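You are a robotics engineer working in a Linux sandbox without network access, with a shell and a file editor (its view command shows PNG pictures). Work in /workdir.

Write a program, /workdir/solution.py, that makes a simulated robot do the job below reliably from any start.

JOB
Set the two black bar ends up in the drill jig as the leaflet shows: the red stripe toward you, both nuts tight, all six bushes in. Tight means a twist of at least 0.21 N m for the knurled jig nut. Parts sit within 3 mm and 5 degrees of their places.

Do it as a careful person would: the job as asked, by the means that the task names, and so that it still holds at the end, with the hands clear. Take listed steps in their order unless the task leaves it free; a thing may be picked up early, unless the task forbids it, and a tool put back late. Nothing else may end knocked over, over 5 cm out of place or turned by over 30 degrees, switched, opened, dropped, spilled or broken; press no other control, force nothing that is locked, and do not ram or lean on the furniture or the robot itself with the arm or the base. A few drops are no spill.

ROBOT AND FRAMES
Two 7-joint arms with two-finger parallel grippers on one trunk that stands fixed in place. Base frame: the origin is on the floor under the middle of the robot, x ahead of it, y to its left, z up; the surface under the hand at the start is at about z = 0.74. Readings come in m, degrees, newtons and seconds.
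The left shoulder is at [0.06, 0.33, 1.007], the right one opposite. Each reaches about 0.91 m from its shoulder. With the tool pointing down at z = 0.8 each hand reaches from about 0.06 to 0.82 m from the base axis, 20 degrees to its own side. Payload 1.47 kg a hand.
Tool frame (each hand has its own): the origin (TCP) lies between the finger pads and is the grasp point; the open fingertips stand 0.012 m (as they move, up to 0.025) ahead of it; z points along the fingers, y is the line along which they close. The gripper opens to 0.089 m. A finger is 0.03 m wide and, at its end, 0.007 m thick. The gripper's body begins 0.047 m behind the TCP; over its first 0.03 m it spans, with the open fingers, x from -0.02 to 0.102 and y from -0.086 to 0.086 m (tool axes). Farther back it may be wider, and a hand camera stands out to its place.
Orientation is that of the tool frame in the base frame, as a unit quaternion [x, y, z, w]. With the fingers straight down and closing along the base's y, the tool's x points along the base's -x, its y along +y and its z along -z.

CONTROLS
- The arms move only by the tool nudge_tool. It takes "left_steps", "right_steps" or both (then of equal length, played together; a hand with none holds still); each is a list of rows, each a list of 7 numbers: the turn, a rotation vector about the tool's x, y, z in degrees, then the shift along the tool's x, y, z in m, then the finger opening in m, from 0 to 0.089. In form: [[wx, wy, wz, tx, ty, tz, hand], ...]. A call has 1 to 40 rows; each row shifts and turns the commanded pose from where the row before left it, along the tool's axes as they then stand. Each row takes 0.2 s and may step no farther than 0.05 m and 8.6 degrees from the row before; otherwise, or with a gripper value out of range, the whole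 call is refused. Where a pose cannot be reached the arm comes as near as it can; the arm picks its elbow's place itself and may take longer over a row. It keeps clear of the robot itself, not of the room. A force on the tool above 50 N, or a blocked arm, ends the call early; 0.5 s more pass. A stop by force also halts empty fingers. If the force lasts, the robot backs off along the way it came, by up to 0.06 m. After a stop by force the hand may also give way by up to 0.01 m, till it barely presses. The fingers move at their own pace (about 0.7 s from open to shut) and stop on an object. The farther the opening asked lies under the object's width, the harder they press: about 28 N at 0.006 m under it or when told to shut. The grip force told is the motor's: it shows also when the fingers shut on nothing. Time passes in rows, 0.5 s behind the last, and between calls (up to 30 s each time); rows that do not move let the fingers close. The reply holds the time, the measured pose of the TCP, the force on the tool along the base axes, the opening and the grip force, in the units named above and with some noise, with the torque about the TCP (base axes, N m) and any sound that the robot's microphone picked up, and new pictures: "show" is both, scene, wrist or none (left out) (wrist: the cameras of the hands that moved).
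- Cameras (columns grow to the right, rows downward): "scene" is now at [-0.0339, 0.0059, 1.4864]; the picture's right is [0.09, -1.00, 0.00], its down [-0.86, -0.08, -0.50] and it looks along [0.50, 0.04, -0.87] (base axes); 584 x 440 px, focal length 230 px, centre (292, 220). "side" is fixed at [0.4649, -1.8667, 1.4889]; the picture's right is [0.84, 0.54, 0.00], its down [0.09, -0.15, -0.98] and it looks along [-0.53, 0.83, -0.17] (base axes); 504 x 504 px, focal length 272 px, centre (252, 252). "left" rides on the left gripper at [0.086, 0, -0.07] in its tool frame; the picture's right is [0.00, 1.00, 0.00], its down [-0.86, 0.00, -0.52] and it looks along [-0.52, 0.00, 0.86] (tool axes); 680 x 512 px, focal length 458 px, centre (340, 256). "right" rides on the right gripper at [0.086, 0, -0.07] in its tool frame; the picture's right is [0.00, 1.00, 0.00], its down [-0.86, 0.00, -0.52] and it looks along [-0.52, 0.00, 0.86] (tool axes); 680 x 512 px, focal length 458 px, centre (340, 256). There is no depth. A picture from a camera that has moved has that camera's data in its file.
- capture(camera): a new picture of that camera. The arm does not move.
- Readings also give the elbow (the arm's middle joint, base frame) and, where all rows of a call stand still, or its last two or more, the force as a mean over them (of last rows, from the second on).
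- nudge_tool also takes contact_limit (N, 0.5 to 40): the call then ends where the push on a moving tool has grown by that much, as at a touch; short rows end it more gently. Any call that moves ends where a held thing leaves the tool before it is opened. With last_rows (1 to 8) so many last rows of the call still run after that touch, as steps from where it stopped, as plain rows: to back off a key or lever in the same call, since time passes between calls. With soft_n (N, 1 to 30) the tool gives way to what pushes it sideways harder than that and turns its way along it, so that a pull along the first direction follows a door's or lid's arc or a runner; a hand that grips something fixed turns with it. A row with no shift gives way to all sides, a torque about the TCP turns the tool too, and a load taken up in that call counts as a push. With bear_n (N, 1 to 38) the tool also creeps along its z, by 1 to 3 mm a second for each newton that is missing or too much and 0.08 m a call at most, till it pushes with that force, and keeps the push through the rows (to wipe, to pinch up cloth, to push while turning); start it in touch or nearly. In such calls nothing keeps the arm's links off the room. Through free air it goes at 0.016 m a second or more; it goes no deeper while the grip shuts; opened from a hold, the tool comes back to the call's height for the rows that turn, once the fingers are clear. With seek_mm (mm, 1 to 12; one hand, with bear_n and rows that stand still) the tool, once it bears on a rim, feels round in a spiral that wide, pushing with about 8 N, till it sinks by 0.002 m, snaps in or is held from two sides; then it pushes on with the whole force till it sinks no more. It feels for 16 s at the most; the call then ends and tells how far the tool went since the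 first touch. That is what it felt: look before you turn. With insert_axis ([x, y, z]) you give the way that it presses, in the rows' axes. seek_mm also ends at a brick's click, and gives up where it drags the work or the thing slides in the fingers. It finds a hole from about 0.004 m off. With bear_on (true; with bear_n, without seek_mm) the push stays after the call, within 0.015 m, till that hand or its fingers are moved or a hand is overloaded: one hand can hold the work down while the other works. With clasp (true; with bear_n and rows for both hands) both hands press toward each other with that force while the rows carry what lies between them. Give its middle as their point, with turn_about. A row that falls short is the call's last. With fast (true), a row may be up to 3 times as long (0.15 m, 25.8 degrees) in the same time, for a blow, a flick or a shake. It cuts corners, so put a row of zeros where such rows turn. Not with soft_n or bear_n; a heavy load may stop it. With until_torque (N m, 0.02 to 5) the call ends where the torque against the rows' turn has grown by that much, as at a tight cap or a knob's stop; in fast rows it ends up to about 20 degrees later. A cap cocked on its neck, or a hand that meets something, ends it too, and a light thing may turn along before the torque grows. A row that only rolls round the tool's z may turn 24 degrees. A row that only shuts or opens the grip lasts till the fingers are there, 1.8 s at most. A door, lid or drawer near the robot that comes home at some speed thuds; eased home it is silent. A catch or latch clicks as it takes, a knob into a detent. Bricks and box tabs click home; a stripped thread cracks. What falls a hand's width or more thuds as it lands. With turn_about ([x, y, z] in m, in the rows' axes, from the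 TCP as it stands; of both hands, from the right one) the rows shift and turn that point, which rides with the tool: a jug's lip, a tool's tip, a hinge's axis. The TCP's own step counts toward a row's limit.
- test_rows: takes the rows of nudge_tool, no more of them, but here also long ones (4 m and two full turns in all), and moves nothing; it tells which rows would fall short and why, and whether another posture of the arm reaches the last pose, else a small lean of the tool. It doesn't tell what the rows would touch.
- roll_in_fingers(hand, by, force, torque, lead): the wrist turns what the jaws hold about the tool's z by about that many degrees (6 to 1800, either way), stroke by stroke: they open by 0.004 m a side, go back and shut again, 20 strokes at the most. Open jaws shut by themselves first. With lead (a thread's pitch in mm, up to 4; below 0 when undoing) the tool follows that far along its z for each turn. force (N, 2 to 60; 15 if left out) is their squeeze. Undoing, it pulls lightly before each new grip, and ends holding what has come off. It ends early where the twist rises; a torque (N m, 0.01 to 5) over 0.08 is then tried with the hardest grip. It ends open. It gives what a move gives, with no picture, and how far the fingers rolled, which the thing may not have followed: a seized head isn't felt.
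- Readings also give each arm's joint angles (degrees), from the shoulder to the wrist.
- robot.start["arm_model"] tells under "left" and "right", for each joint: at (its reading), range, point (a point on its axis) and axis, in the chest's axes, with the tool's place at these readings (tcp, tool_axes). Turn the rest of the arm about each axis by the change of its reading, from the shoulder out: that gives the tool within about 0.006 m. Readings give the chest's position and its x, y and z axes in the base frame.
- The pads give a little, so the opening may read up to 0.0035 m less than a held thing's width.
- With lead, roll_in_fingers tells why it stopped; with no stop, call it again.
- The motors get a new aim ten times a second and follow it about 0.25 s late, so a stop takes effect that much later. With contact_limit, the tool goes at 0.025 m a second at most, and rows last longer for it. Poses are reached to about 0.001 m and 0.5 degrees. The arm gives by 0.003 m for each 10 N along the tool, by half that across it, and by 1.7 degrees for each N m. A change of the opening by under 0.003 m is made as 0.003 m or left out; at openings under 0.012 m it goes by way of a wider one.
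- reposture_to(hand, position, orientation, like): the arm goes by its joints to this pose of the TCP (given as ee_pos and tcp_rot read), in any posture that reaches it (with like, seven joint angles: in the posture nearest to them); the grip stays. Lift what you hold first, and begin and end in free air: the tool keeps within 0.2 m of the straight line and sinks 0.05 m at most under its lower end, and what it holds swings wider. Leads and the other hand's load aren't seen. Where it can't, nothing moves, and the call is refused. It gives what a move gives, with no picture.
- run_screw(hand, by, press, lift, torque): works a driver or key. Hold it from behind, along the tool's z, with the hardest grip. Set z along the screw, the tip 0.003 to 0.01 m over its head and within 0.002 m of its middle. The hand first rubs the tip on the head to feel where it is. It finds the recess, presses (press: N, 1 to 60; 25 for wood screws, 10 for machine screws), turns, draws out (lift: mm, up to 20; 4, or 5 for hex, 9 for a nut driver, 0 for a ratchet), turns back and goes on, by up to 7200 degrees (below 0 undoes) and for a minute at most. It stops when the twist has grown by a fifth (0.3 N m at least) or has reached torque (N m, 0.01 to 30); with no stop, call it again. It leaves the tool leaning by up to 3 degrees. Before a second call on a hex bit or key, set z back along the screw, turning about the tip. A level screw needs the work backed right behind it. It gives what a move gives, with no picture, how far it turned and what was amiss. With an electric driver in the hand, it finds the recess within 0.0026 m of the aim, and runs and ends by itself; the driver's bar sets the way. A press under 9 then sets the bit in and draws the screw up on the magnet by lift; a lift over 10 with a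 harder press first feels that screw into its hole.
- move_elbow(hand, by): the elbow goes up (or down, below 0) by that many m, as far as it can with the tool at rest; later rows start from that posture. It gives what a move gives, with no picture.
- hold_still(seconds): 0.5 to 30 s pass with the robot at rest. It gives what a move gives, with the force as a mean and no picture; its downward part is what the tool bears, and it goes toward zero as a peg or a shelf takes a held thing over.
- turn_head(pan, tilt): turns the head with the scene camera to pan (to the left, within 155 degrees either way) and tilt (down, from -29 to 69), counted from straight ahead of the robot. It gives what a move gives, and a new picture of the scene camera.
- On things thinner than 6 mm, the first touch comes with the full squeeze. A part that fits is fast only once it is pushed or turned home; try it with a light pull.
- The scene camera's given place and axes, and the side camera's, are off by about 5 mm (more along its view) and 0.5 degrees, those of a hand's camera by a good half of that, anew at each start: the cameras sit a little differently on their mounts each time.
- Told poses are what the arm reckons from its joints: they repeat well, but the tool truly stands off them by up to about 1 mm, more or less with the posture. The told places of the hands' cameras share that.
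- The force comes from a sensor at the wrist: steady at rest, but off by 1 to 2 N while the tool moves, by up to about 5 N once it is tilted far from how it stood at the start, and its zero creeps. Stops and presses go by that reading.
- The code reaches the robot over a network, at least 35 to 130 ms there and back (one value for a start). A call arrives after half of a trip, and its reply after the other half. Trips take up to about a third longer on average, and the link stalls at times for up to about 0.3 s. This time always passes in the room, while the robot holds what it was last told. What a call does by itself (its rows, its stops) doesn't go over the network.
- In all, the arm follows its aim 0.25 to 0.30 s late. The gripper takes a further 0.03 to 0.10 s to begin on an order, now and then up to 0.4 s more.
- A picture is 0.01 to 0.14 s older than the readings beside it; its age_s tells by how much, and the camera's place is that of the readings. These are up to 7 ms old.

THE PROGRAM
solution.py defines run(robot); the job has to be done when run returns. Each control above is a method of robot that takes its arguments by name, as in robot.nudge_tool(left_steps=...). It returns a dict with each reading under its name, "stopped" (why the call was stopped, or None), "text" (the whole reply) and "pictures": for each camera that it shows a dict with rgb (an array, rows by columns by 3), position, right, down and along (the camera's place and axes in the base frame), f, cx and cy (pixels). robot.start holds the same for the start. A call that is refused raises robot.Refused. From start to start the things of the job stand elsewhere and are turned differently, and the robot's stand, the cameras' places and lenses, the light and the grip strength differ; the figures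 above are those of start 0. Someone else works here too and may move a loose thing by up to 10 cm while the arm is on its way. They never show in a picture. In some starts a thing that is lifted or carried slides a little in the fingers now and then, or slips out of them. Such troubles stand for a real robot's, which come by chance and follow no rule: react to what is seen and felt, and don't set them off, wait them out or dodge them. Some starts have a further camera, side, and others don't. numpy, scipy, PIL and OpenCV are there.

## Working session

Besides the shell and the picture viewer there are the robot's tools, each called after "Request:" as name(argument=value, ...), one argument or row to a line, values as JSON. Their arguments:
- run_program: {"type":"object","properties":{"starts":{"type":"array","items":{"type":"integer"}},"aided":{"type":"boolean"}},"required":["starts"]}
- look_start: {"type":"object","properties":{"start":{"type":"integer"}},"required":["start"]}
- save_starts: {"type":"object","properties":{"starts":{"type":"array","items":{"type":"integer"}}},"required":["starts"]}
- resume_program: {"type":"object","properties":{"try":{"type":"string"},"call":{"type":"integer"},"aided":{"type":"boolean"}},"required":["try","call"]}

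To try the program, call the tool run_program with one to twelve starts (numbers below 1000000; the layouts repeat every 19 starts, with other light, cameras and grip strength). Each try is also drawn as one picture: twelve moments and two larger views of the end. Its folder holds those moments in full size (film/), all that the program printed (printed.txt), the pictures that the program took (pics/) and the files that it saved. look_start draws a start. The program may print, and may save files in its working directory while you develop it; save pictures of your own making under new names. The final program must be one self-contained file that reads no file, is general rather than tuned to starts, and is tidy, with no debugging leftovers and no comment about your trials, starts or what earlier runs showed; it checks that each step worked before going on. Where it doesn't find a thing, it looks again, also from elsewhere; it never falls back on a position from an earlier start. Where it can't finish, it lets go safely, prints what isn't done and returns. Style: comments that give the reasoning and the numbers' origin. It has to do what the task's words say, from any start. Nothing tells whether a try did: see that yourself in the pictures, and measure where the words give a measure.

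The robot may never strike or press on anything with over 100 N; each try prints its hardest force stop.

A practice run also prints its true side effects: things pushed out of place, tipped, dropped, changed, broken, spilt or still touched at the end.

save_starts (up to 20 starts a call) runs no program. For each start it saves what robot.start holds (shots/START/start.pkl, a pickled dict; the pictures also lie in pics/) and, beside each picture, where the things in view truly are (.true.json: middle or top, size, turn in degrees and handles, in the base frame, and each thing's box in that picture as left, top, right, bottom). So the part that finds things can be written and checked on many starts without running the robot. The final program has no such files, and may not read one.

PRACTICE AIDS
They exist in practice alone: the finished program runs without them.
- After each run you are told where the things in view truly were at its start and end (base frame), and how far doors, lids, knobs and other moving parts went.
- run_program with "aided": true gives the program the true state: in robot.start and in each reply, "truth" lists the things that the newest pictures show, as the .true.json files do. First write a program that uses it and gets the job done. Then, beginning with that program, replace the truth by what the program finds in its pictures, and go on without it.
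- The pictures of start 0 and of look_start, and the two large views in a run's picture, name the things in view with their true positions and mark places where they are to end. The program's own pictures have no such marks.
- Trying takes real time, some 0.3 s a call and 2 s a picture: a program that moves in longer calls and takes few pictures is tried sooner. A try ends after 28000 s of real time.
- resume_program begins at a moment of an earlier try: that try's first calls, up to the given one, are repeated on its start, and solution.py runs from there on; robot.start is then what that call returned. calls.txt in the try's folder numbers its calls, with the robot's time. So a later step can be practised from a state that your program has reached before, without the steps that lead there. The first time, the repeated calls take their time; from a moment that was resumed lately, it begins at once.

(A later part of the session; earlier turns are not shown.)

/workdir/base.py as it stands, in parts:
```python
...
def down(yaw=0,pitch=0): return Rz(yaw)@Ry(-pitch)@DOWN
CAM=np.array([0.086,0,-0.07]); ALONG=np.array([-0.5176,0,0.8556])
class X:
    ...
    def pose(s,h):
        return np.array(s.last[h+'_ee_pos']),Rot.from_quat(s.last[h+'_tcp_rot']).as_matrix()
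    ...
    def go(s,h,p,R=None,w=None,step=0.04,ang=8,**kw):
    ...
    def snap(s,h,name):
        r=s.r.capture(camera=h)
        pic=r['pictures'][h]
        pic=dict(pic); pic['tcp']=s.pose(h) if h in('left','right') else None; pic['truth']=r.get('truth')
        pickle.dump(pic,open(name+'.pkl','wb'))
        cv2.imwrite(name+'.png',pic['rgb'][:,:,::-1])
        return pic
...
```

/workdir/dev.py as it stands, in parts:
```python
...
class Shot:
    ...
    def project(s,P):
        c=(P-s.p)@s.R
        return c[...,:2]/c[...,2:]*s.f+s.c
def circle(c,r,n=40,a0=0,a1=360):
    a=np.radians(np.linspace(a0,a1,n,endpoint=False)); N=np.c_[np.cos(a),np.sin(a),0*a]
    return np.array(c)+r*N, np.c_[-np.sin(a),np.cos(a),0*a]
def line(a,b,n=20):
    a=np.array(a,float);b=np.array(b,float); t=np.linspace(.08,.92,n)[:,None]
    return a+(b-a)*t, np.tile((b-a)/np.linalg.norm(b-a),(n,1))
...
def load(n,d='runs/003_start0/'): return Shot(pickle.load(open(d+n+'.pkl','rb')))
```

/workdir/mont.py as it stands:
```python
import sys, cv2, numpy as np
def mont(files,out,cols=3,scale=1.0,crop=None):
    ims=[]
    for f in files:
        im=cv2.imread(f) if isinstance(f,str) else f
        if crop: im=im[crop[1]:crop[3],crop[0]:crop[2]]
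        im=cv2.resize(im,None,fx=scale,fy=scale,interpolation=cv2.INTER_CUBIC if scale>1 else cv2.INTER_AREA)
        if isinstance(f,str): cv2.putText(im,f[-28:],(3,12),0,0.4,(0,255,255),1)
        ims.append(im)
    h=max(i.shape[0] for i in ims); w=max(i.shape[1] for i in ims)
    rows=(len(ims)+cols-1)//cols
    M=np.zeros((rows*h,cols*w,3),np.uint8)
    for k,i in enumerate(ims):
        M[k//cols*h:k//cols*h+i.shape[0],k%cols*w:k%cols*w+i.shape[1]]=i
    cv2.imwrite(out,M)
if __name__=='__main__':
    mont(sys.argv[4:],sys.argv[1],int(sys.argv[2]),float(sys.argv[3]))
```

View /workdir/v/a.png

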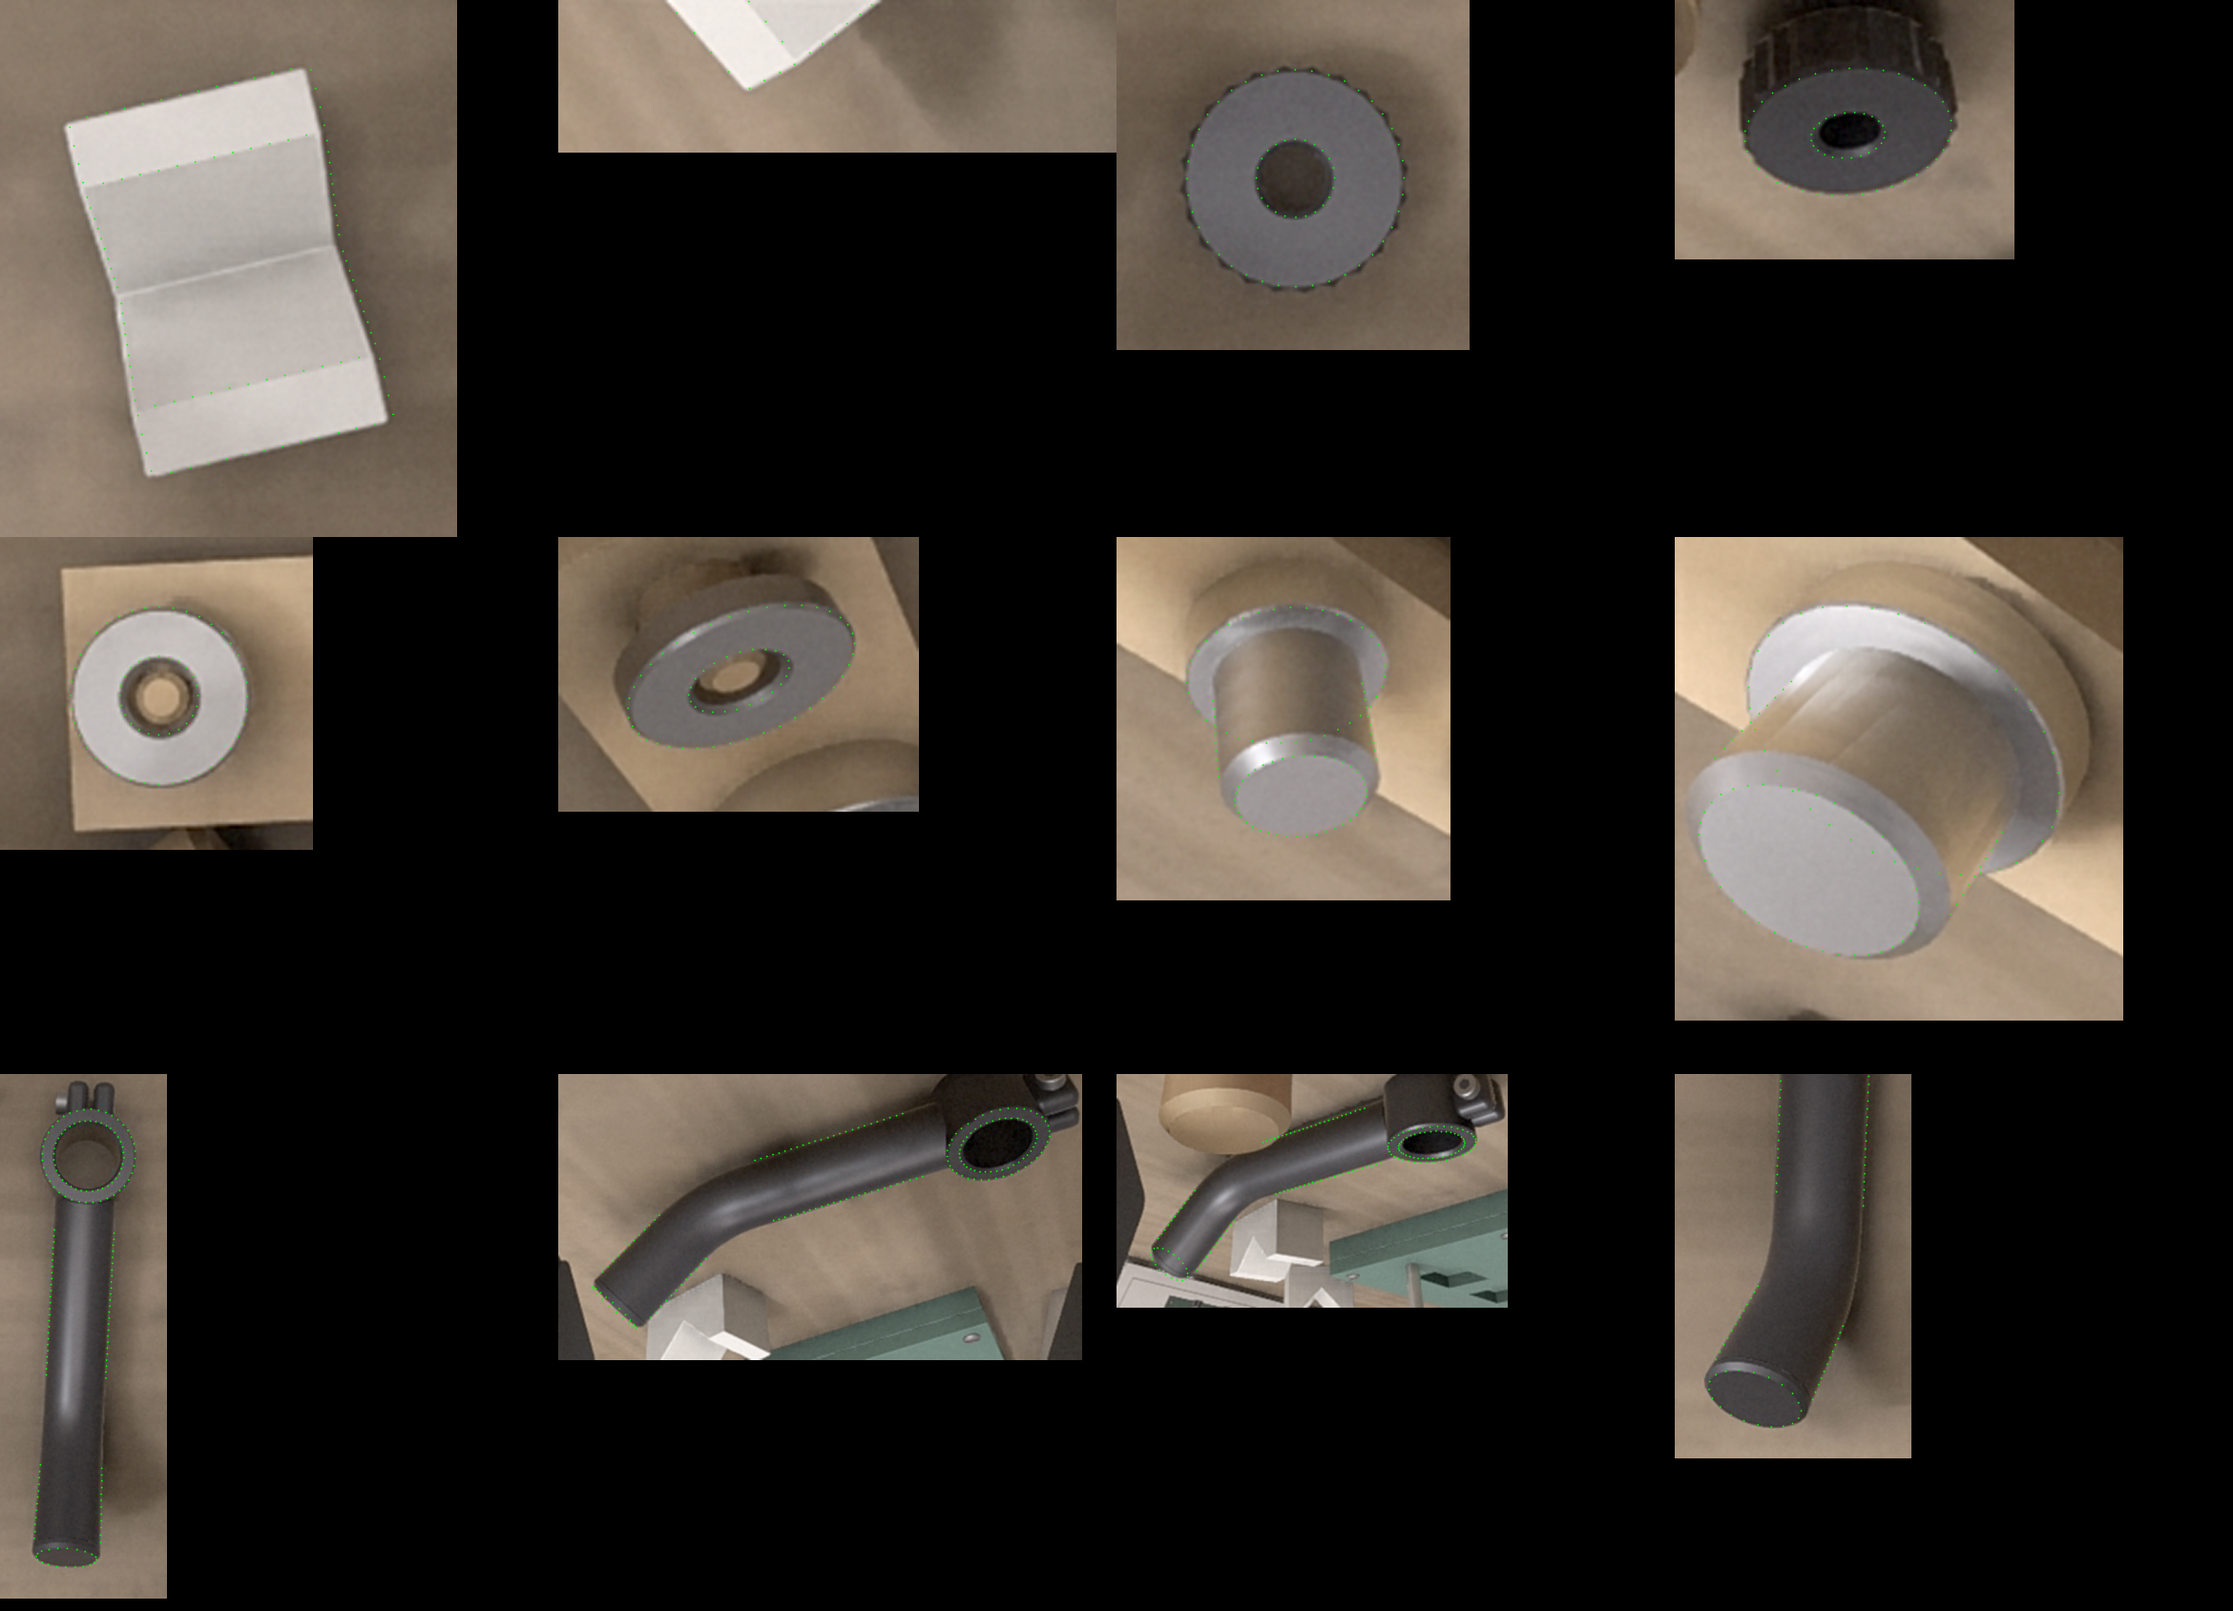

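```bash
cd /workdir
cat > kin.py <<'E'
import numpy as np
from scipy.spatial.transform import Rotation as Rot
def axis_turn(a,ang):
    K=np.array([[0,-a[2],a[1]],[a[2],0,-a[0]],[-a[1],a[0],0]])
    return np.eye(3)+np.sin(ang)*K+(1-np.cos(ang))*K@K
class Arm:
    def __init__(s,start,h):
        m=start['arm_model'][h]; C=np.array(start['chest axes']).T; o=np.array(start['chest position'])
        s.q0=np.radians(m['at']); s.lim=np.radians(m['range'])
        s.pt=np.array(m['point'])@C.T+o; s.ax=np.array(m['axis'])@C.T; s.ax/=np.linalg.norm(s.ax,axis=1)[:,None]
        s.tcp=C@m['tcp']+o; U,_,V=np.linalg.svd(C@np.array(m['tool_axes']).T); s.R=U@V
    def fk(s,q):
        R=np.eye(3);t=np.zeros(3);P=[];A=[]
        for i in range(7):
            P.append(R@s.pt[i]+t);A.append(R@s.ax[i])
            r=axis_turn(s.ax[i],q[i]-s.q0[i]); t=t+R@(s.pt[i]-r@s.pt[i]); R=R@r
        return R@s.tcp+t,R@s.R,np.array(P),np.array(A)
    def ik(s,p,R,q,q3=None):
        q=np.array(q,float)
        if q3 is not None: q[2]=q3
        for it in range(100):
            t,M,P,A=s.fk(q)
            e=np.r_[p-t,Rot.from_matrix(R@M.T).as_rotvec()*.3]
            if np.abs(e).max()<1e-5: return q
            J=np.vstack([np.cross(A,t-P).T,A.T*.3])
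            if q3 is not None: J[:,2]=0
            d=J.T@np.linalg.solve(J@J.T+1e-4*np.eye(6),e); q+=d*min(1,.3/np.abs(d).max())
        return None
E
cat base.py kin.py > solution.py; cat >> solution.py <<'E'
def run(robot):
    x=X(robot)
    A={h:Arm(robot.start,h) for h in('left','right')}
    def rep(h,p,R,q3=0,seed=None):
        q=A[h].ik(np.array(p),R,np.radians(seed if seed is not None else x.last[h+'_joint angles']),np.radians(q3))
        t0=x.last['time']
        x.last=robot.reposture_to(hand=h,position=list(map(float,p)),orientation=list(Rot.from_matrix(R).as_quat()),like=list(np.degrees(q)))
        print(h,'want',np.round(np.degrees(q),1),'got',x.last[h+'_joint angles'],np.round((x.pose(h)[0]-p)*1000,1),'dt',x.last['time']-t0,x.last['stopped'])
        print('  fk err',np.round((A[h].fk(np.radians(x.last[h+'_joint angles']))[0]-x.pose(h)[0])*1000,1))
    rep('left',[0.42,0.30,1.1],down(0),30,[-60,-25,30,110,10,90,150])
    print(x.last['text'])
    rep('right',[0.42,-0.2,1.0],down(-30),0)
    G=np.array([0.45,0.2,1.02])
    rep('left',G,down(90),0,[10,0,0,100,0,80,90])
    # right camera looks along +y at the left gripper
    R=down(90,50)
    p=G+[0,0,0.04]-R@(CAM+ALONG*0.30)
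    rep('right',p,R,0,[20,10,0,100,-60,60,130])
    for w in (0.089,0.06,0.04,0.02,0.0):
        x.w['left']=w
        x.last=robot.nudge_tool(left_steps=[[0,0,0,0,0,0,w]]); print(x.last['left_width'],x.last['left_ee_pos'],x.last['left_gripper_force'],x.last['time'])
        pic=x.snap('right',f'g_front{int(w*1000)}'); x.snap('left',f'g_own{int(w*1000)}')
        pickle.dump((x.pose('left'),x.last['left_width']),open(f'g_front{int(w*1000)}_o.pkl','wb'))
    x.go('left',G,down(180),0.03)
    x.snap('right','g_side'); pickle.dump((x.pose('left'),x.last['left_width']),open(f'g_side_o.pkl','wb'))
    x.snap('scene','sc'); pickle.dump(x.last,open('sc_state.pkl','wb'))
    # is the first row counted from the measured or the commanded pose?
    for i in range(6):
        x.last=robot.nudge_tool(left_steps=[[0,0,0,0,0,0,0.03]]); print(x.last['left_ee_pos'],x.last['left_tcp_rot'],x.last['time'])
    for i in range(6):
        x.last=robot.nudge_tool(left_steps=[[0,0,0,0.0003,0,0,0.03]]); print(x.last['left_ee_pos'],x.last['left_tcp_rot'],x.last['time'])
    for i in range(4):
        x.last=robot.nudge_tool(left_steps=[[0,0,0,0.03*(-1)**i,0,0,0.03]]); print(x.last['left_ee_pos'],x.last['left_tcp_rot'],x.last['time'])
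        x.last=robot.hold_still(seconds=0.5); print('   ',x.last['left_ee_pos'],x.last['left_tcp_rot'],x.last['time'])
    print({k:v for k,v in robot.capture(camera='left').items() if k not in('pictures','truth')})
E
```

```text
(no output)
```

Request:
run_program(
  starts=[14],
)

```text
start 14: the program ran to its end; ended at 46 s after 43 calls; force stops 0; side effects: none; picture: runs/004_start14/film.png
truly, at the start (base frame, m): jig bridge plate middle [0.338, 0.189, 0.746], turned 83.0 degrees; jig spigot middle [0.242, 0.284, 0.77], turned -90.0 degrees; jig saddle middle [0.566, 0.196, 0.754], turned -85.0 degrees; black bar end middle [0.461, 0.392, 0.763], turned -7.0 degrees; jig sleeve middle [0.565, 0.329, 0.757], turned -24.0 degrees; thick washer middle [0.242, 0.339, 0.772], turned -90.0 degrees; large drill bush middle [0.242, 0.154, 0.762], turned -90.0 degrees; jig spigot middle [0.243, -0.016, 0.77], turned -90.0 degrees; jig saddle middle [0.371, 0.019, 0.754], turned 21.0 degrees; black bar end middle [0.496, -0.062, 0.763], turned 7.0 degrees; jig sleeve middle [0.391, 0.332, 0.757], turned 2.0 degrees; thick washer middle [0.244, -0.071, 0.772], turned -90.0 degrees; large drill bush middle [0.243, 0.114, 0.762], turned -90.0 degrees; knurled jig nut middle [0.579, 0.124, 0.748], turned -24.0 degrees; jig parts block middle [0.243, 0.134, 0.757], turned -90.0 degrees; wooden spindle middle [0.34, -0.19, 0.776], turned -90.0 degrees
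truly, at the end (base frame, m): jig bridge plate middle [0.338, 0.189, 0.746], turned 83.0 degrees; jig spigot middle [0.242, 0.284, 0.77], turned -90.0 degrees; jig saddle middle [0.566, 0.196, 0.754], turned -85.0 degrees; black bar end middle [0.461, 0.392, 0.763], turned -7.0 degrees; jig sleeve middle [0.565, 0.329, 0.757], turned -24.0 degrees; thick washer middle [0.242, 0.339, 0.772], turned -90.0 degrees; large drill bush middle [0.242, 0.154, 0.762], turned -90.0 degrees; middle drill bush middle [0.242, 0.194, 0.762], turned -90.0 degrees; small drill bush middle [0.242, 0.234, 0.762], turned -90.0 degrees; jig spigot middle [0.243, -0.016, 0.77], turned -90.0 degrees; jig saddle middle [0.371, 0.019, 0.754], turned 21.0 degrees; black bar end middle [0.496, -0.062, 0.763], turned 7.0 degrees; jig sleeve middle [0.391, 0.332, 0.757], turned 2.0 degrees; thick washer middle [0.244, -0.071, 0.772], turned -90.0 degrees; large drill bush middle [0.243, 0.114, 0.762], turned -90.0 degrees; middle drill bush middle [0.243, 0.074, 0.762], turned -90.0 degrees
1.3]
left_elbow: [0.0001, 0.2541, 1.2889]
right_ee_pos: [0.3901, 0.0381, 1.1218]
right_tcp_rot: [0.0, 1.0, 0.0, 0.001]
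right_force: [0.0, -0.2, -0.3]
right_ft_torque: [0.04, -0.01, -0.01]
right_width: 0.0888
right_gripper_force: 0.0
right_joint angles: [44.0, 4.4, 4.5, 86.3, -0.4, 89.2, -131.5]
right_elbow: [0.1109, -0.275, 1.295]
chest position: [0.0001, 0.0001, 1.0072]
chest axes: [[1.0, 0.0, 0.0], [0.0, 1.0, 0.0], [0.0, 0.0, 1.0]]
head pan, tilt: [18.3, 59.3]
right want [  19.8  -17.9    0.   129.8   -0.    68.2 -130.1] got [20.8, -17.8, -0.7, 129.5, -0.2, 68.3, -130.0] [0.3 1.  0.1] dt 2.5 None
  fk err [0.  0.6 0.7]
left want [ 18.5 -12.8   0.  121.8  -0.   71.1 -71.6] got [14.7, -12.9, 3.4, 121.8, 0.8, 71.1, -72.4] [ 0.1  0.3 -0.2] dt 5.6 None
  fk err [-0.3  0.1  0.2]
right want [ 25.6 -10.6   0.  117.1  52.9  60.   93.3] got [20.7, -10.7, 4.4, 116.9, 53.6, 60.7, 93.1] [-0.2 -0.6  0.2] dt 5.9 None
  fk err [0.1 0.5 0.8]
0.0888 [0.4505, 0.1998, 1.0198] 0.0 17.6
0.06 [0.4505, 0.1998, 1.0198] 0.0 19.3
0.0401 [0.4505, 0.1998, 1.0198] 0.1 20.7
0.0199 [0.4505, 0.1998, 1.0198] 0.1 22.1
0.0 [0.4505, 0.1998, 1.0198] 22.1 23.5
left go [0.45 0.2  1.02] err [ 0.2 -0.1 -0.3] [-0.11  0.   -0.11] F [0.3, -0.1, 0.0] w 0.03 None [6.0, -13.1, 11.3, 121.7, 2.8, 71.2, 15.9]
[0.4502, 0.2001, 1.0196] [1.0, -0.001, -0.001, 0.001] 28.1
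[0.4502, 0.2001, 1.0196] [1.0, -0.001, -0.001, 0.001] 29.0
[0.4502, 0.2001, 1.0196] [1.0, -0.001, -0.001, 0.001] 29.9
[0.4502, 0.2, 1.0196] [1.0, -0.001, -0.001, 0.001] 30.7
[0.4502, 0.2001, 1.0196] [1.0, -0.001, -0.001, 0.001] 31.6
[0.4502, 0.2, 1.0196] [1.0, -0.001, -0.001, 0.001] 32.4
[0.4502, 0.2001, 1.0196] [1.0, -0.001, -0.001, 0.001] 33.3
[0.4502, 0.2001, 1.0196] [1.0, -0.001, -0.001, 0.001] 34.1
[0.451, 0.2005, 1.0194] [1.0, -0.001, -0.001, 0.001] 35.0
[0.4509, 0.2005, 1.0195] [1.0, -0.001, -0.001, 0.001] 35.8
[0.4509, 0.2005, 1.0195] [1.0, -0.001, -0.001, 0.001] 36.7
[0.4516, 0.2, 1.0196] [1.0, -0.001, -0.001, 0.001] 37.6
[0.4824, 0.2002, 1.0207] [1.0, -0.001, -0.001, 0.001] 38.4
    [0.4815, 0.2001, 1.0199] [1.0, -0.001, -0.001, 0.001] 39.6
[0.451, 0.2, 1.0192] [1.0, -0.001, 0.0, 0.001] 40.5
    [0.4519, 0.1998, 1.0196] [1.0, -0.001, -0.001, 0.001] 41.6
[0.4819, 0.2002, 1.0204] [1.0, 0.0, -0.001, 0.001] 42.5
    [0.4818, 0.2001, 1.0198] [1.0, -0.001, -0.001, 0.001] 43.7
[0.4514, 0.2001, 1.0191] [1.0, -0.001, 0.0, 0.001] 44.5
    [0.4518, 0.2, 1.0196] [1.0, -0.001, -0.001, 0.001] 45.7
{'stopped': None, 'text': 'taken', 'taken': ''}
```

```bash
cd /workdir; cat > m_grip.py <<'E'
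from dev import *
from mont import mont
d='runs/004_start14/'
ims=[]
for n in 'g_front89 g_front60 g_front40 g_front0 g_side'.split():
    s=load(n,d); (p,R),w=pickle.load(open(d+n+'_o.pkl','rb'))
    # rectify on the tool's middle plane; 0.25 mm a pixel
    a,z=np.meshgrid(np.arange(-110,110,.35),np.arange(-150,35,.35))
    if n=='g_side': L=np.stack([a+20,0*a,z],-1)
    else: L=np.stack([0*a+8,a,z],-1)
    uv=s.project(L/1e3@R.T+p).astype(np.float32)
    im=cv2.remap(s.rgb,uv[...,0],uv[...,1],cv2.INTER_CUBIC); im=(255*(np.clip(im,0,255)/255)**.55).astype(np.uint8)[:,:,::-1].copy()
    for v in range(-100,101,20):
        u=int((v-(20 if n=='g_side' else 0)+110)/.35); cv2.line(im,(u,0),(u,999),(0,200,0),1); cv2.putText(im,str(v),(u+2,520),0,.35,(0,0,255))
    for v in range(-140,31,20):
        u=int((v+150)/.35); cv2.line(im,(0,u),(999,u),(0,200,0),1); cv2.putText(im,str(v),(2,u-2),0,.35,(0,0,255))
    ims.append(im)
ims.append(cv2.resize(cv2.imread(d+'g_own20.png'),None,fx=.92,fy=.92))
mont(ims,'v/a.png',3,1)
E
python3 m_grip.py
```

```text
(no output)
```

View /workdir/v/a.png

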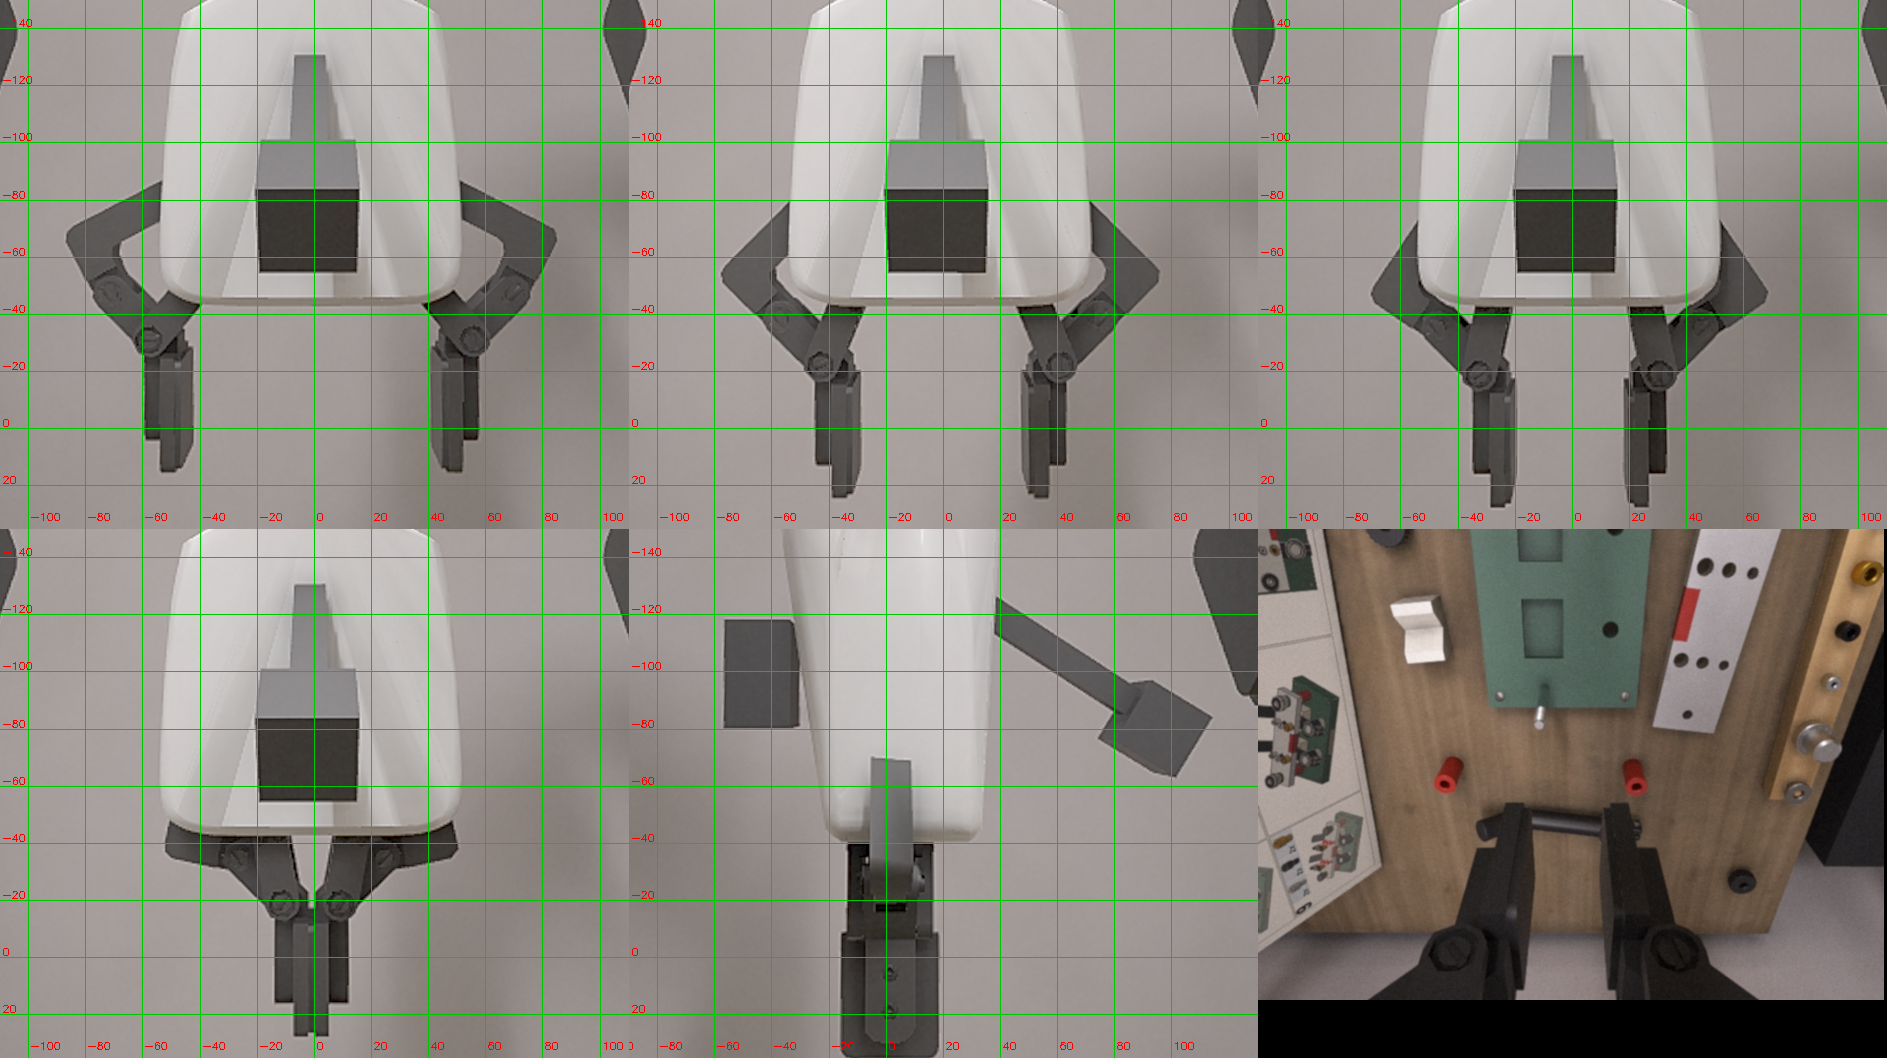

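```bash
cd /workdir
cat > m_arm.py <<'E'
from dev import *
from kin import Arm
from mont import mont
def spheres(arm,q):
    t,R,P,A=arm.fk(q); S,U,E,W,F=P[1],P[2],P[3],P[4],P[6]
    d=A[4]*np.sign((W-E)@A[4]); C=W-d*.3425; G=F-R[:,2]*.097
    L=[(S+(U-S)*k,r) for k,r in[(0,.095),(.35,.09),(.7,.06)]]+[(E,.09),(C,.06)]+[(C+(W-C)*k,r) for k,r in[(.3,.05),(.55,.065),(.78,.095),(1,.1)]]+[(G,.06),(F,.055),(F+R[:,2]*.06,.06)]
    return L
ims=[]
for i,c in[(9,'scene'),(4,'scene'),(13,'scene'),(5,'scene'),(11,'side'),(8,'side')]:
    st=pickle.load(open(f'shots/{i}/start.pkl','rb')); s=Shot(st['pictures'][c]); im=cv2.resize(s.rgb[:,:,::-1].astype(np.uint8),None,fx=2,fy=2);U=[]
    for h in('left','right'):
        for p,r in spheres(Arm(st,h),np.radians(st[h+'_joint angles'])):
            uv=s.project(p)*2;U.append(uv); cv2.circle(im,tuple(uv.astype(int)),int(2*s.f*r/((p-s.p)@s.R[:,2])),(0,0,255) if h=='left' else(0,160,0),1)
    U=np.array(U); lo=np.maximum(U.min(0)-70,0).astype(int); hi=(U.max(0)+70).astype(int); im=im[lo[1]:hi[1],lo[0]:hi[0]]
    k=min(600/im.shape[1],450/im.shape[0]); ims.append(cv2.resize(im,None,fx=k,fy=k))
mont(ims,'v/a.png',3,1)
st=pickle.load(open(f'shots/0/start.pkl','rb'))
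print(max((p[1]+r,k) for k,(p,r) in enumerate(spheres(Arm(st,'left'),np.radians([17.6,-56.4,-37.4,181.2,-15.4,46.6,109.3])))))
E
python3 m_arm.py
```

```text
(np.float64(0.5213439242058573), 4)
```

View /workdir/v/a.png

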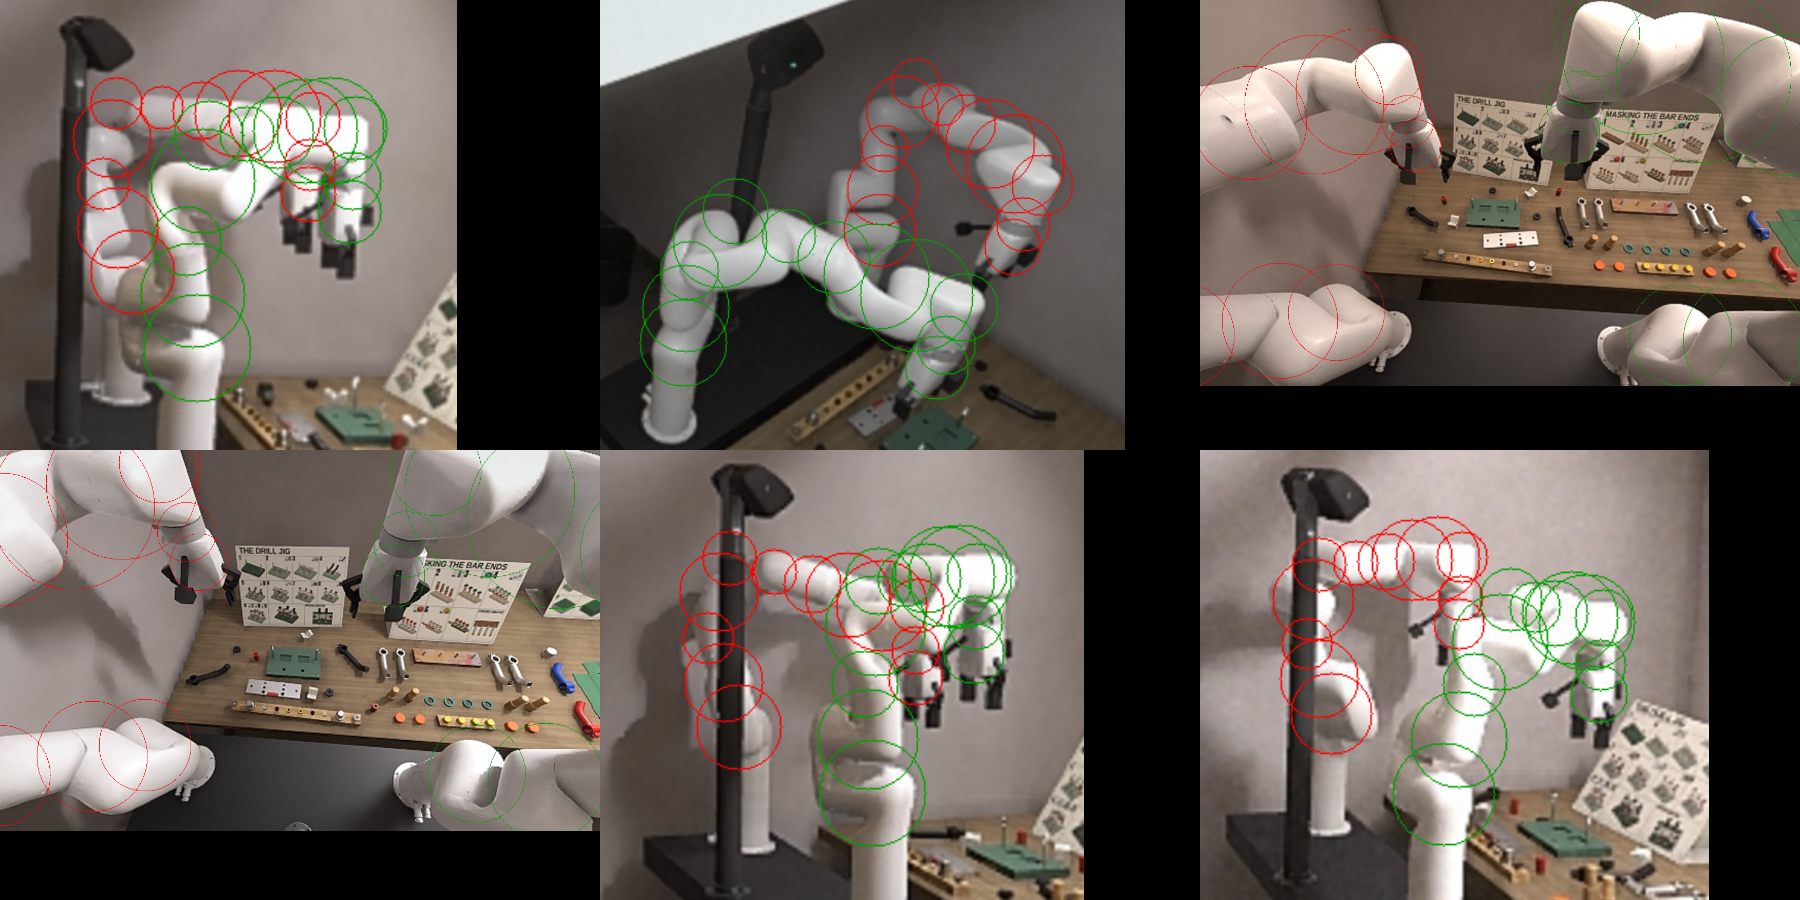

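```bash
cd /workdir; python3 -c "
from mont import *
mont([f'shots/{i}/pics/000_{h}.png' for i in range(1,19,2) for h in ('right','left')]+[f'shots/4/pics/000_{h}.png' for h in ('right','left')],'v/a.png',4,0.6)
"
```

```text
(no output)
```

View /workdir/v/a.png

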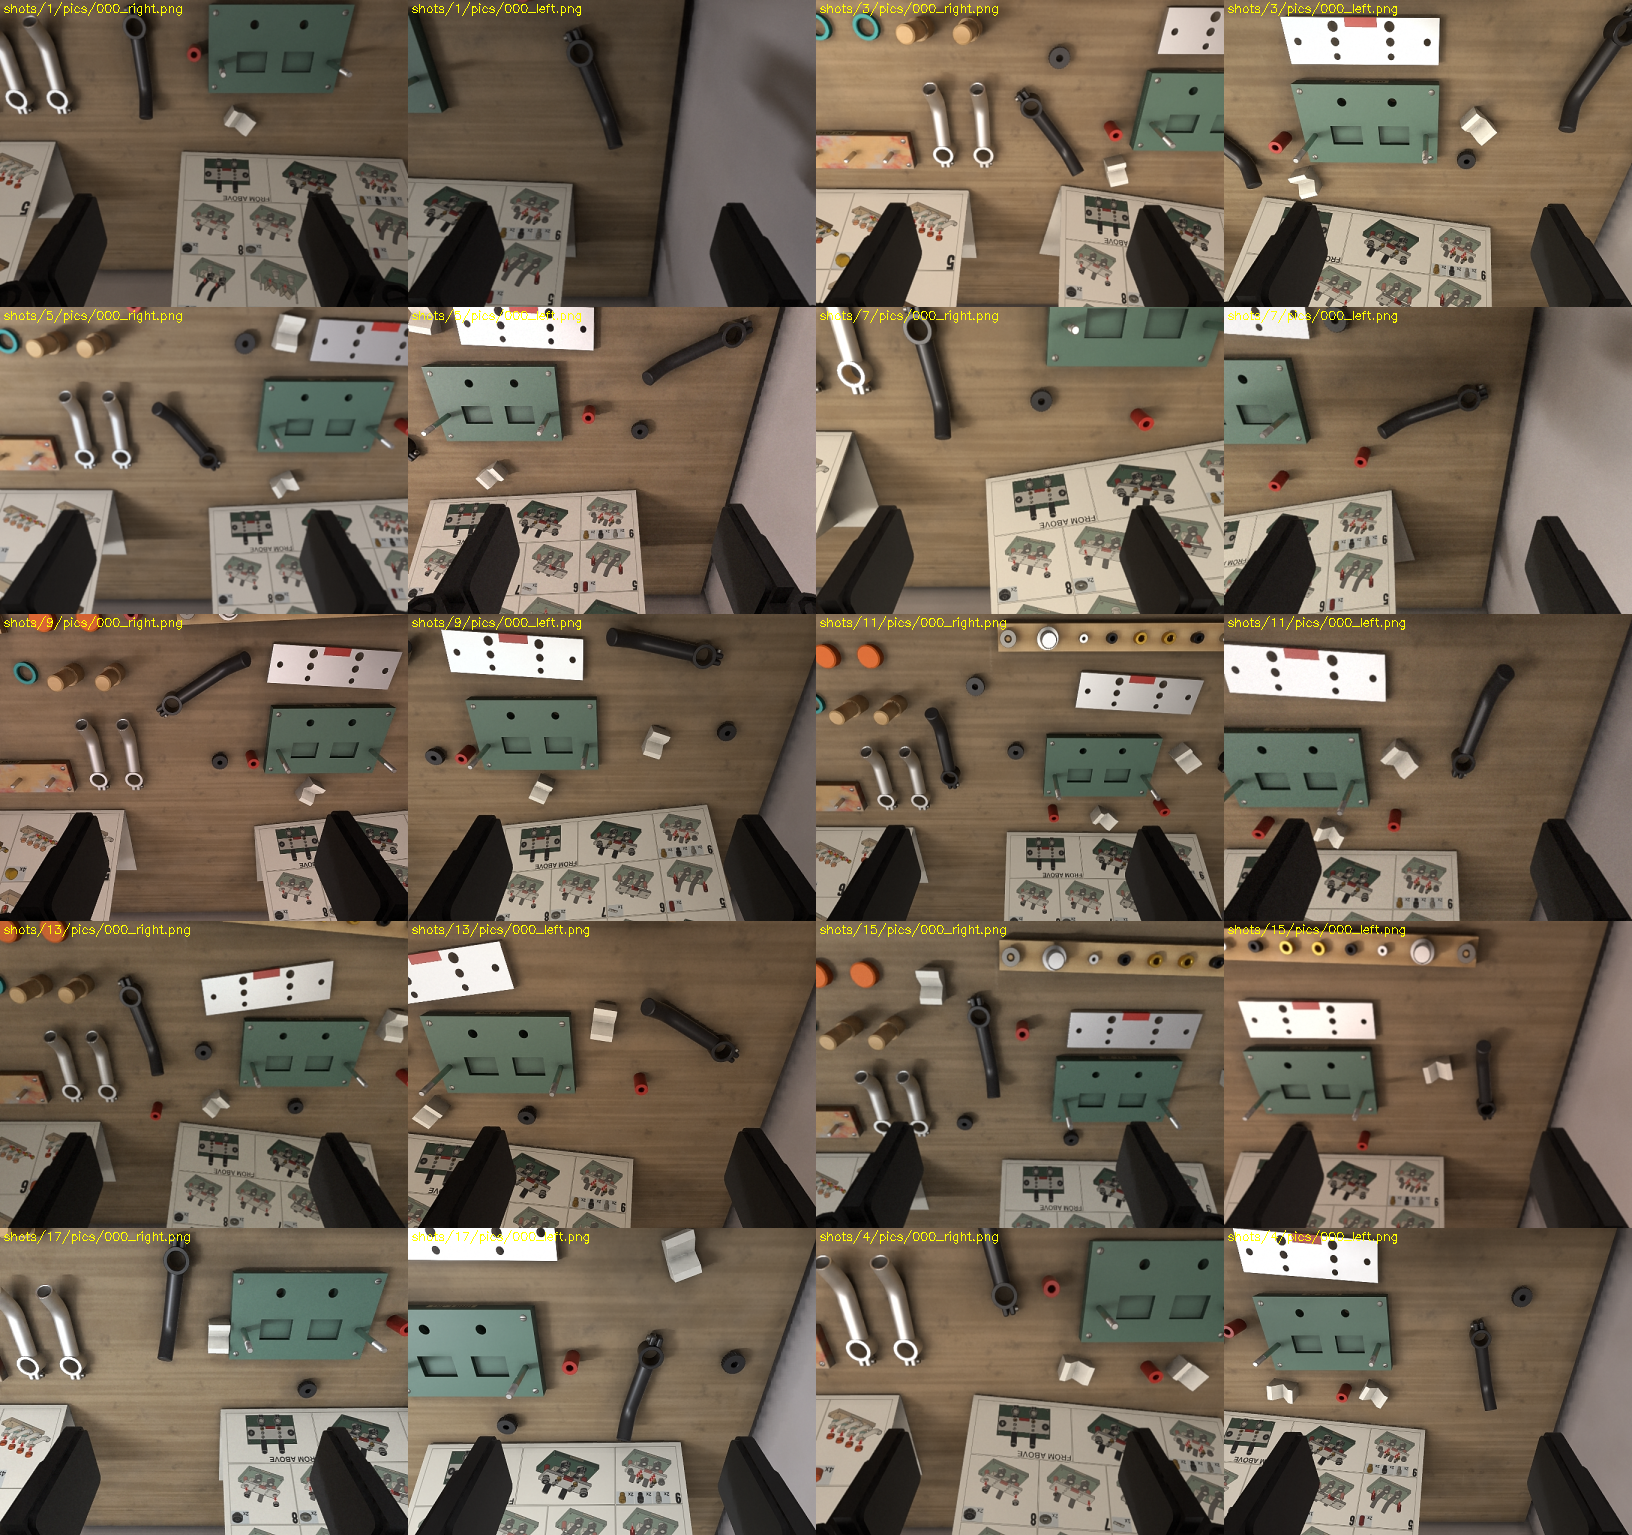

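```bash
cd /workdir; cat > t_col.py <<'E'
from dev import *
from mont import mont
ims=[]
for i,h in [(9,'right'),(15,'right'),(1,'left'),(13,'right'),(5,'left')]:
    rgb=cv2.imread(f'shots/{i}/pics/000_{h}.png')[:,:,::-1].astype(np.float32)
    l=np.log(cv2.GaussianBlur(rgb,(0,0),1.0)+3)
    a=l[...,0]-l[...,1]; b=l[...,1]-l[...,2]; L=l.mean(2)
    H,ea,eb=np.histogram2d(a[:300].ravel(),b[:300].ravel(),bins=60,range=[[0,.6],[0,.6]]); H=cv2.GaussianBlur(H,(0,0),1.5); ia,ib=np.unravel_index(H.argmax(),H.shape)
    a0,b0=ea[ia]+.005,eb[ib]+.005; print(i,h,a0,b0)
    row=[rgb[:,:,::-1].astype(np.uint8)]+[cv2.applyColorMap(np.clip(128+v*128/.25,0,255).astype(np.uint8),cv2.COLORMAP_JET) for v in(a-a0,b-b0)]
    ims+=row
mont(ims,'v/a.png',3,.7)
E
python3 t_col.py
```

```text
9 right 0.245 0.245
15 right 0.155 0.23500000000000001
1 left 0.17500000000000002 0.23500000000000001
13 right 0.17500000000000002 0.265
5 left 0.225 0.245
```

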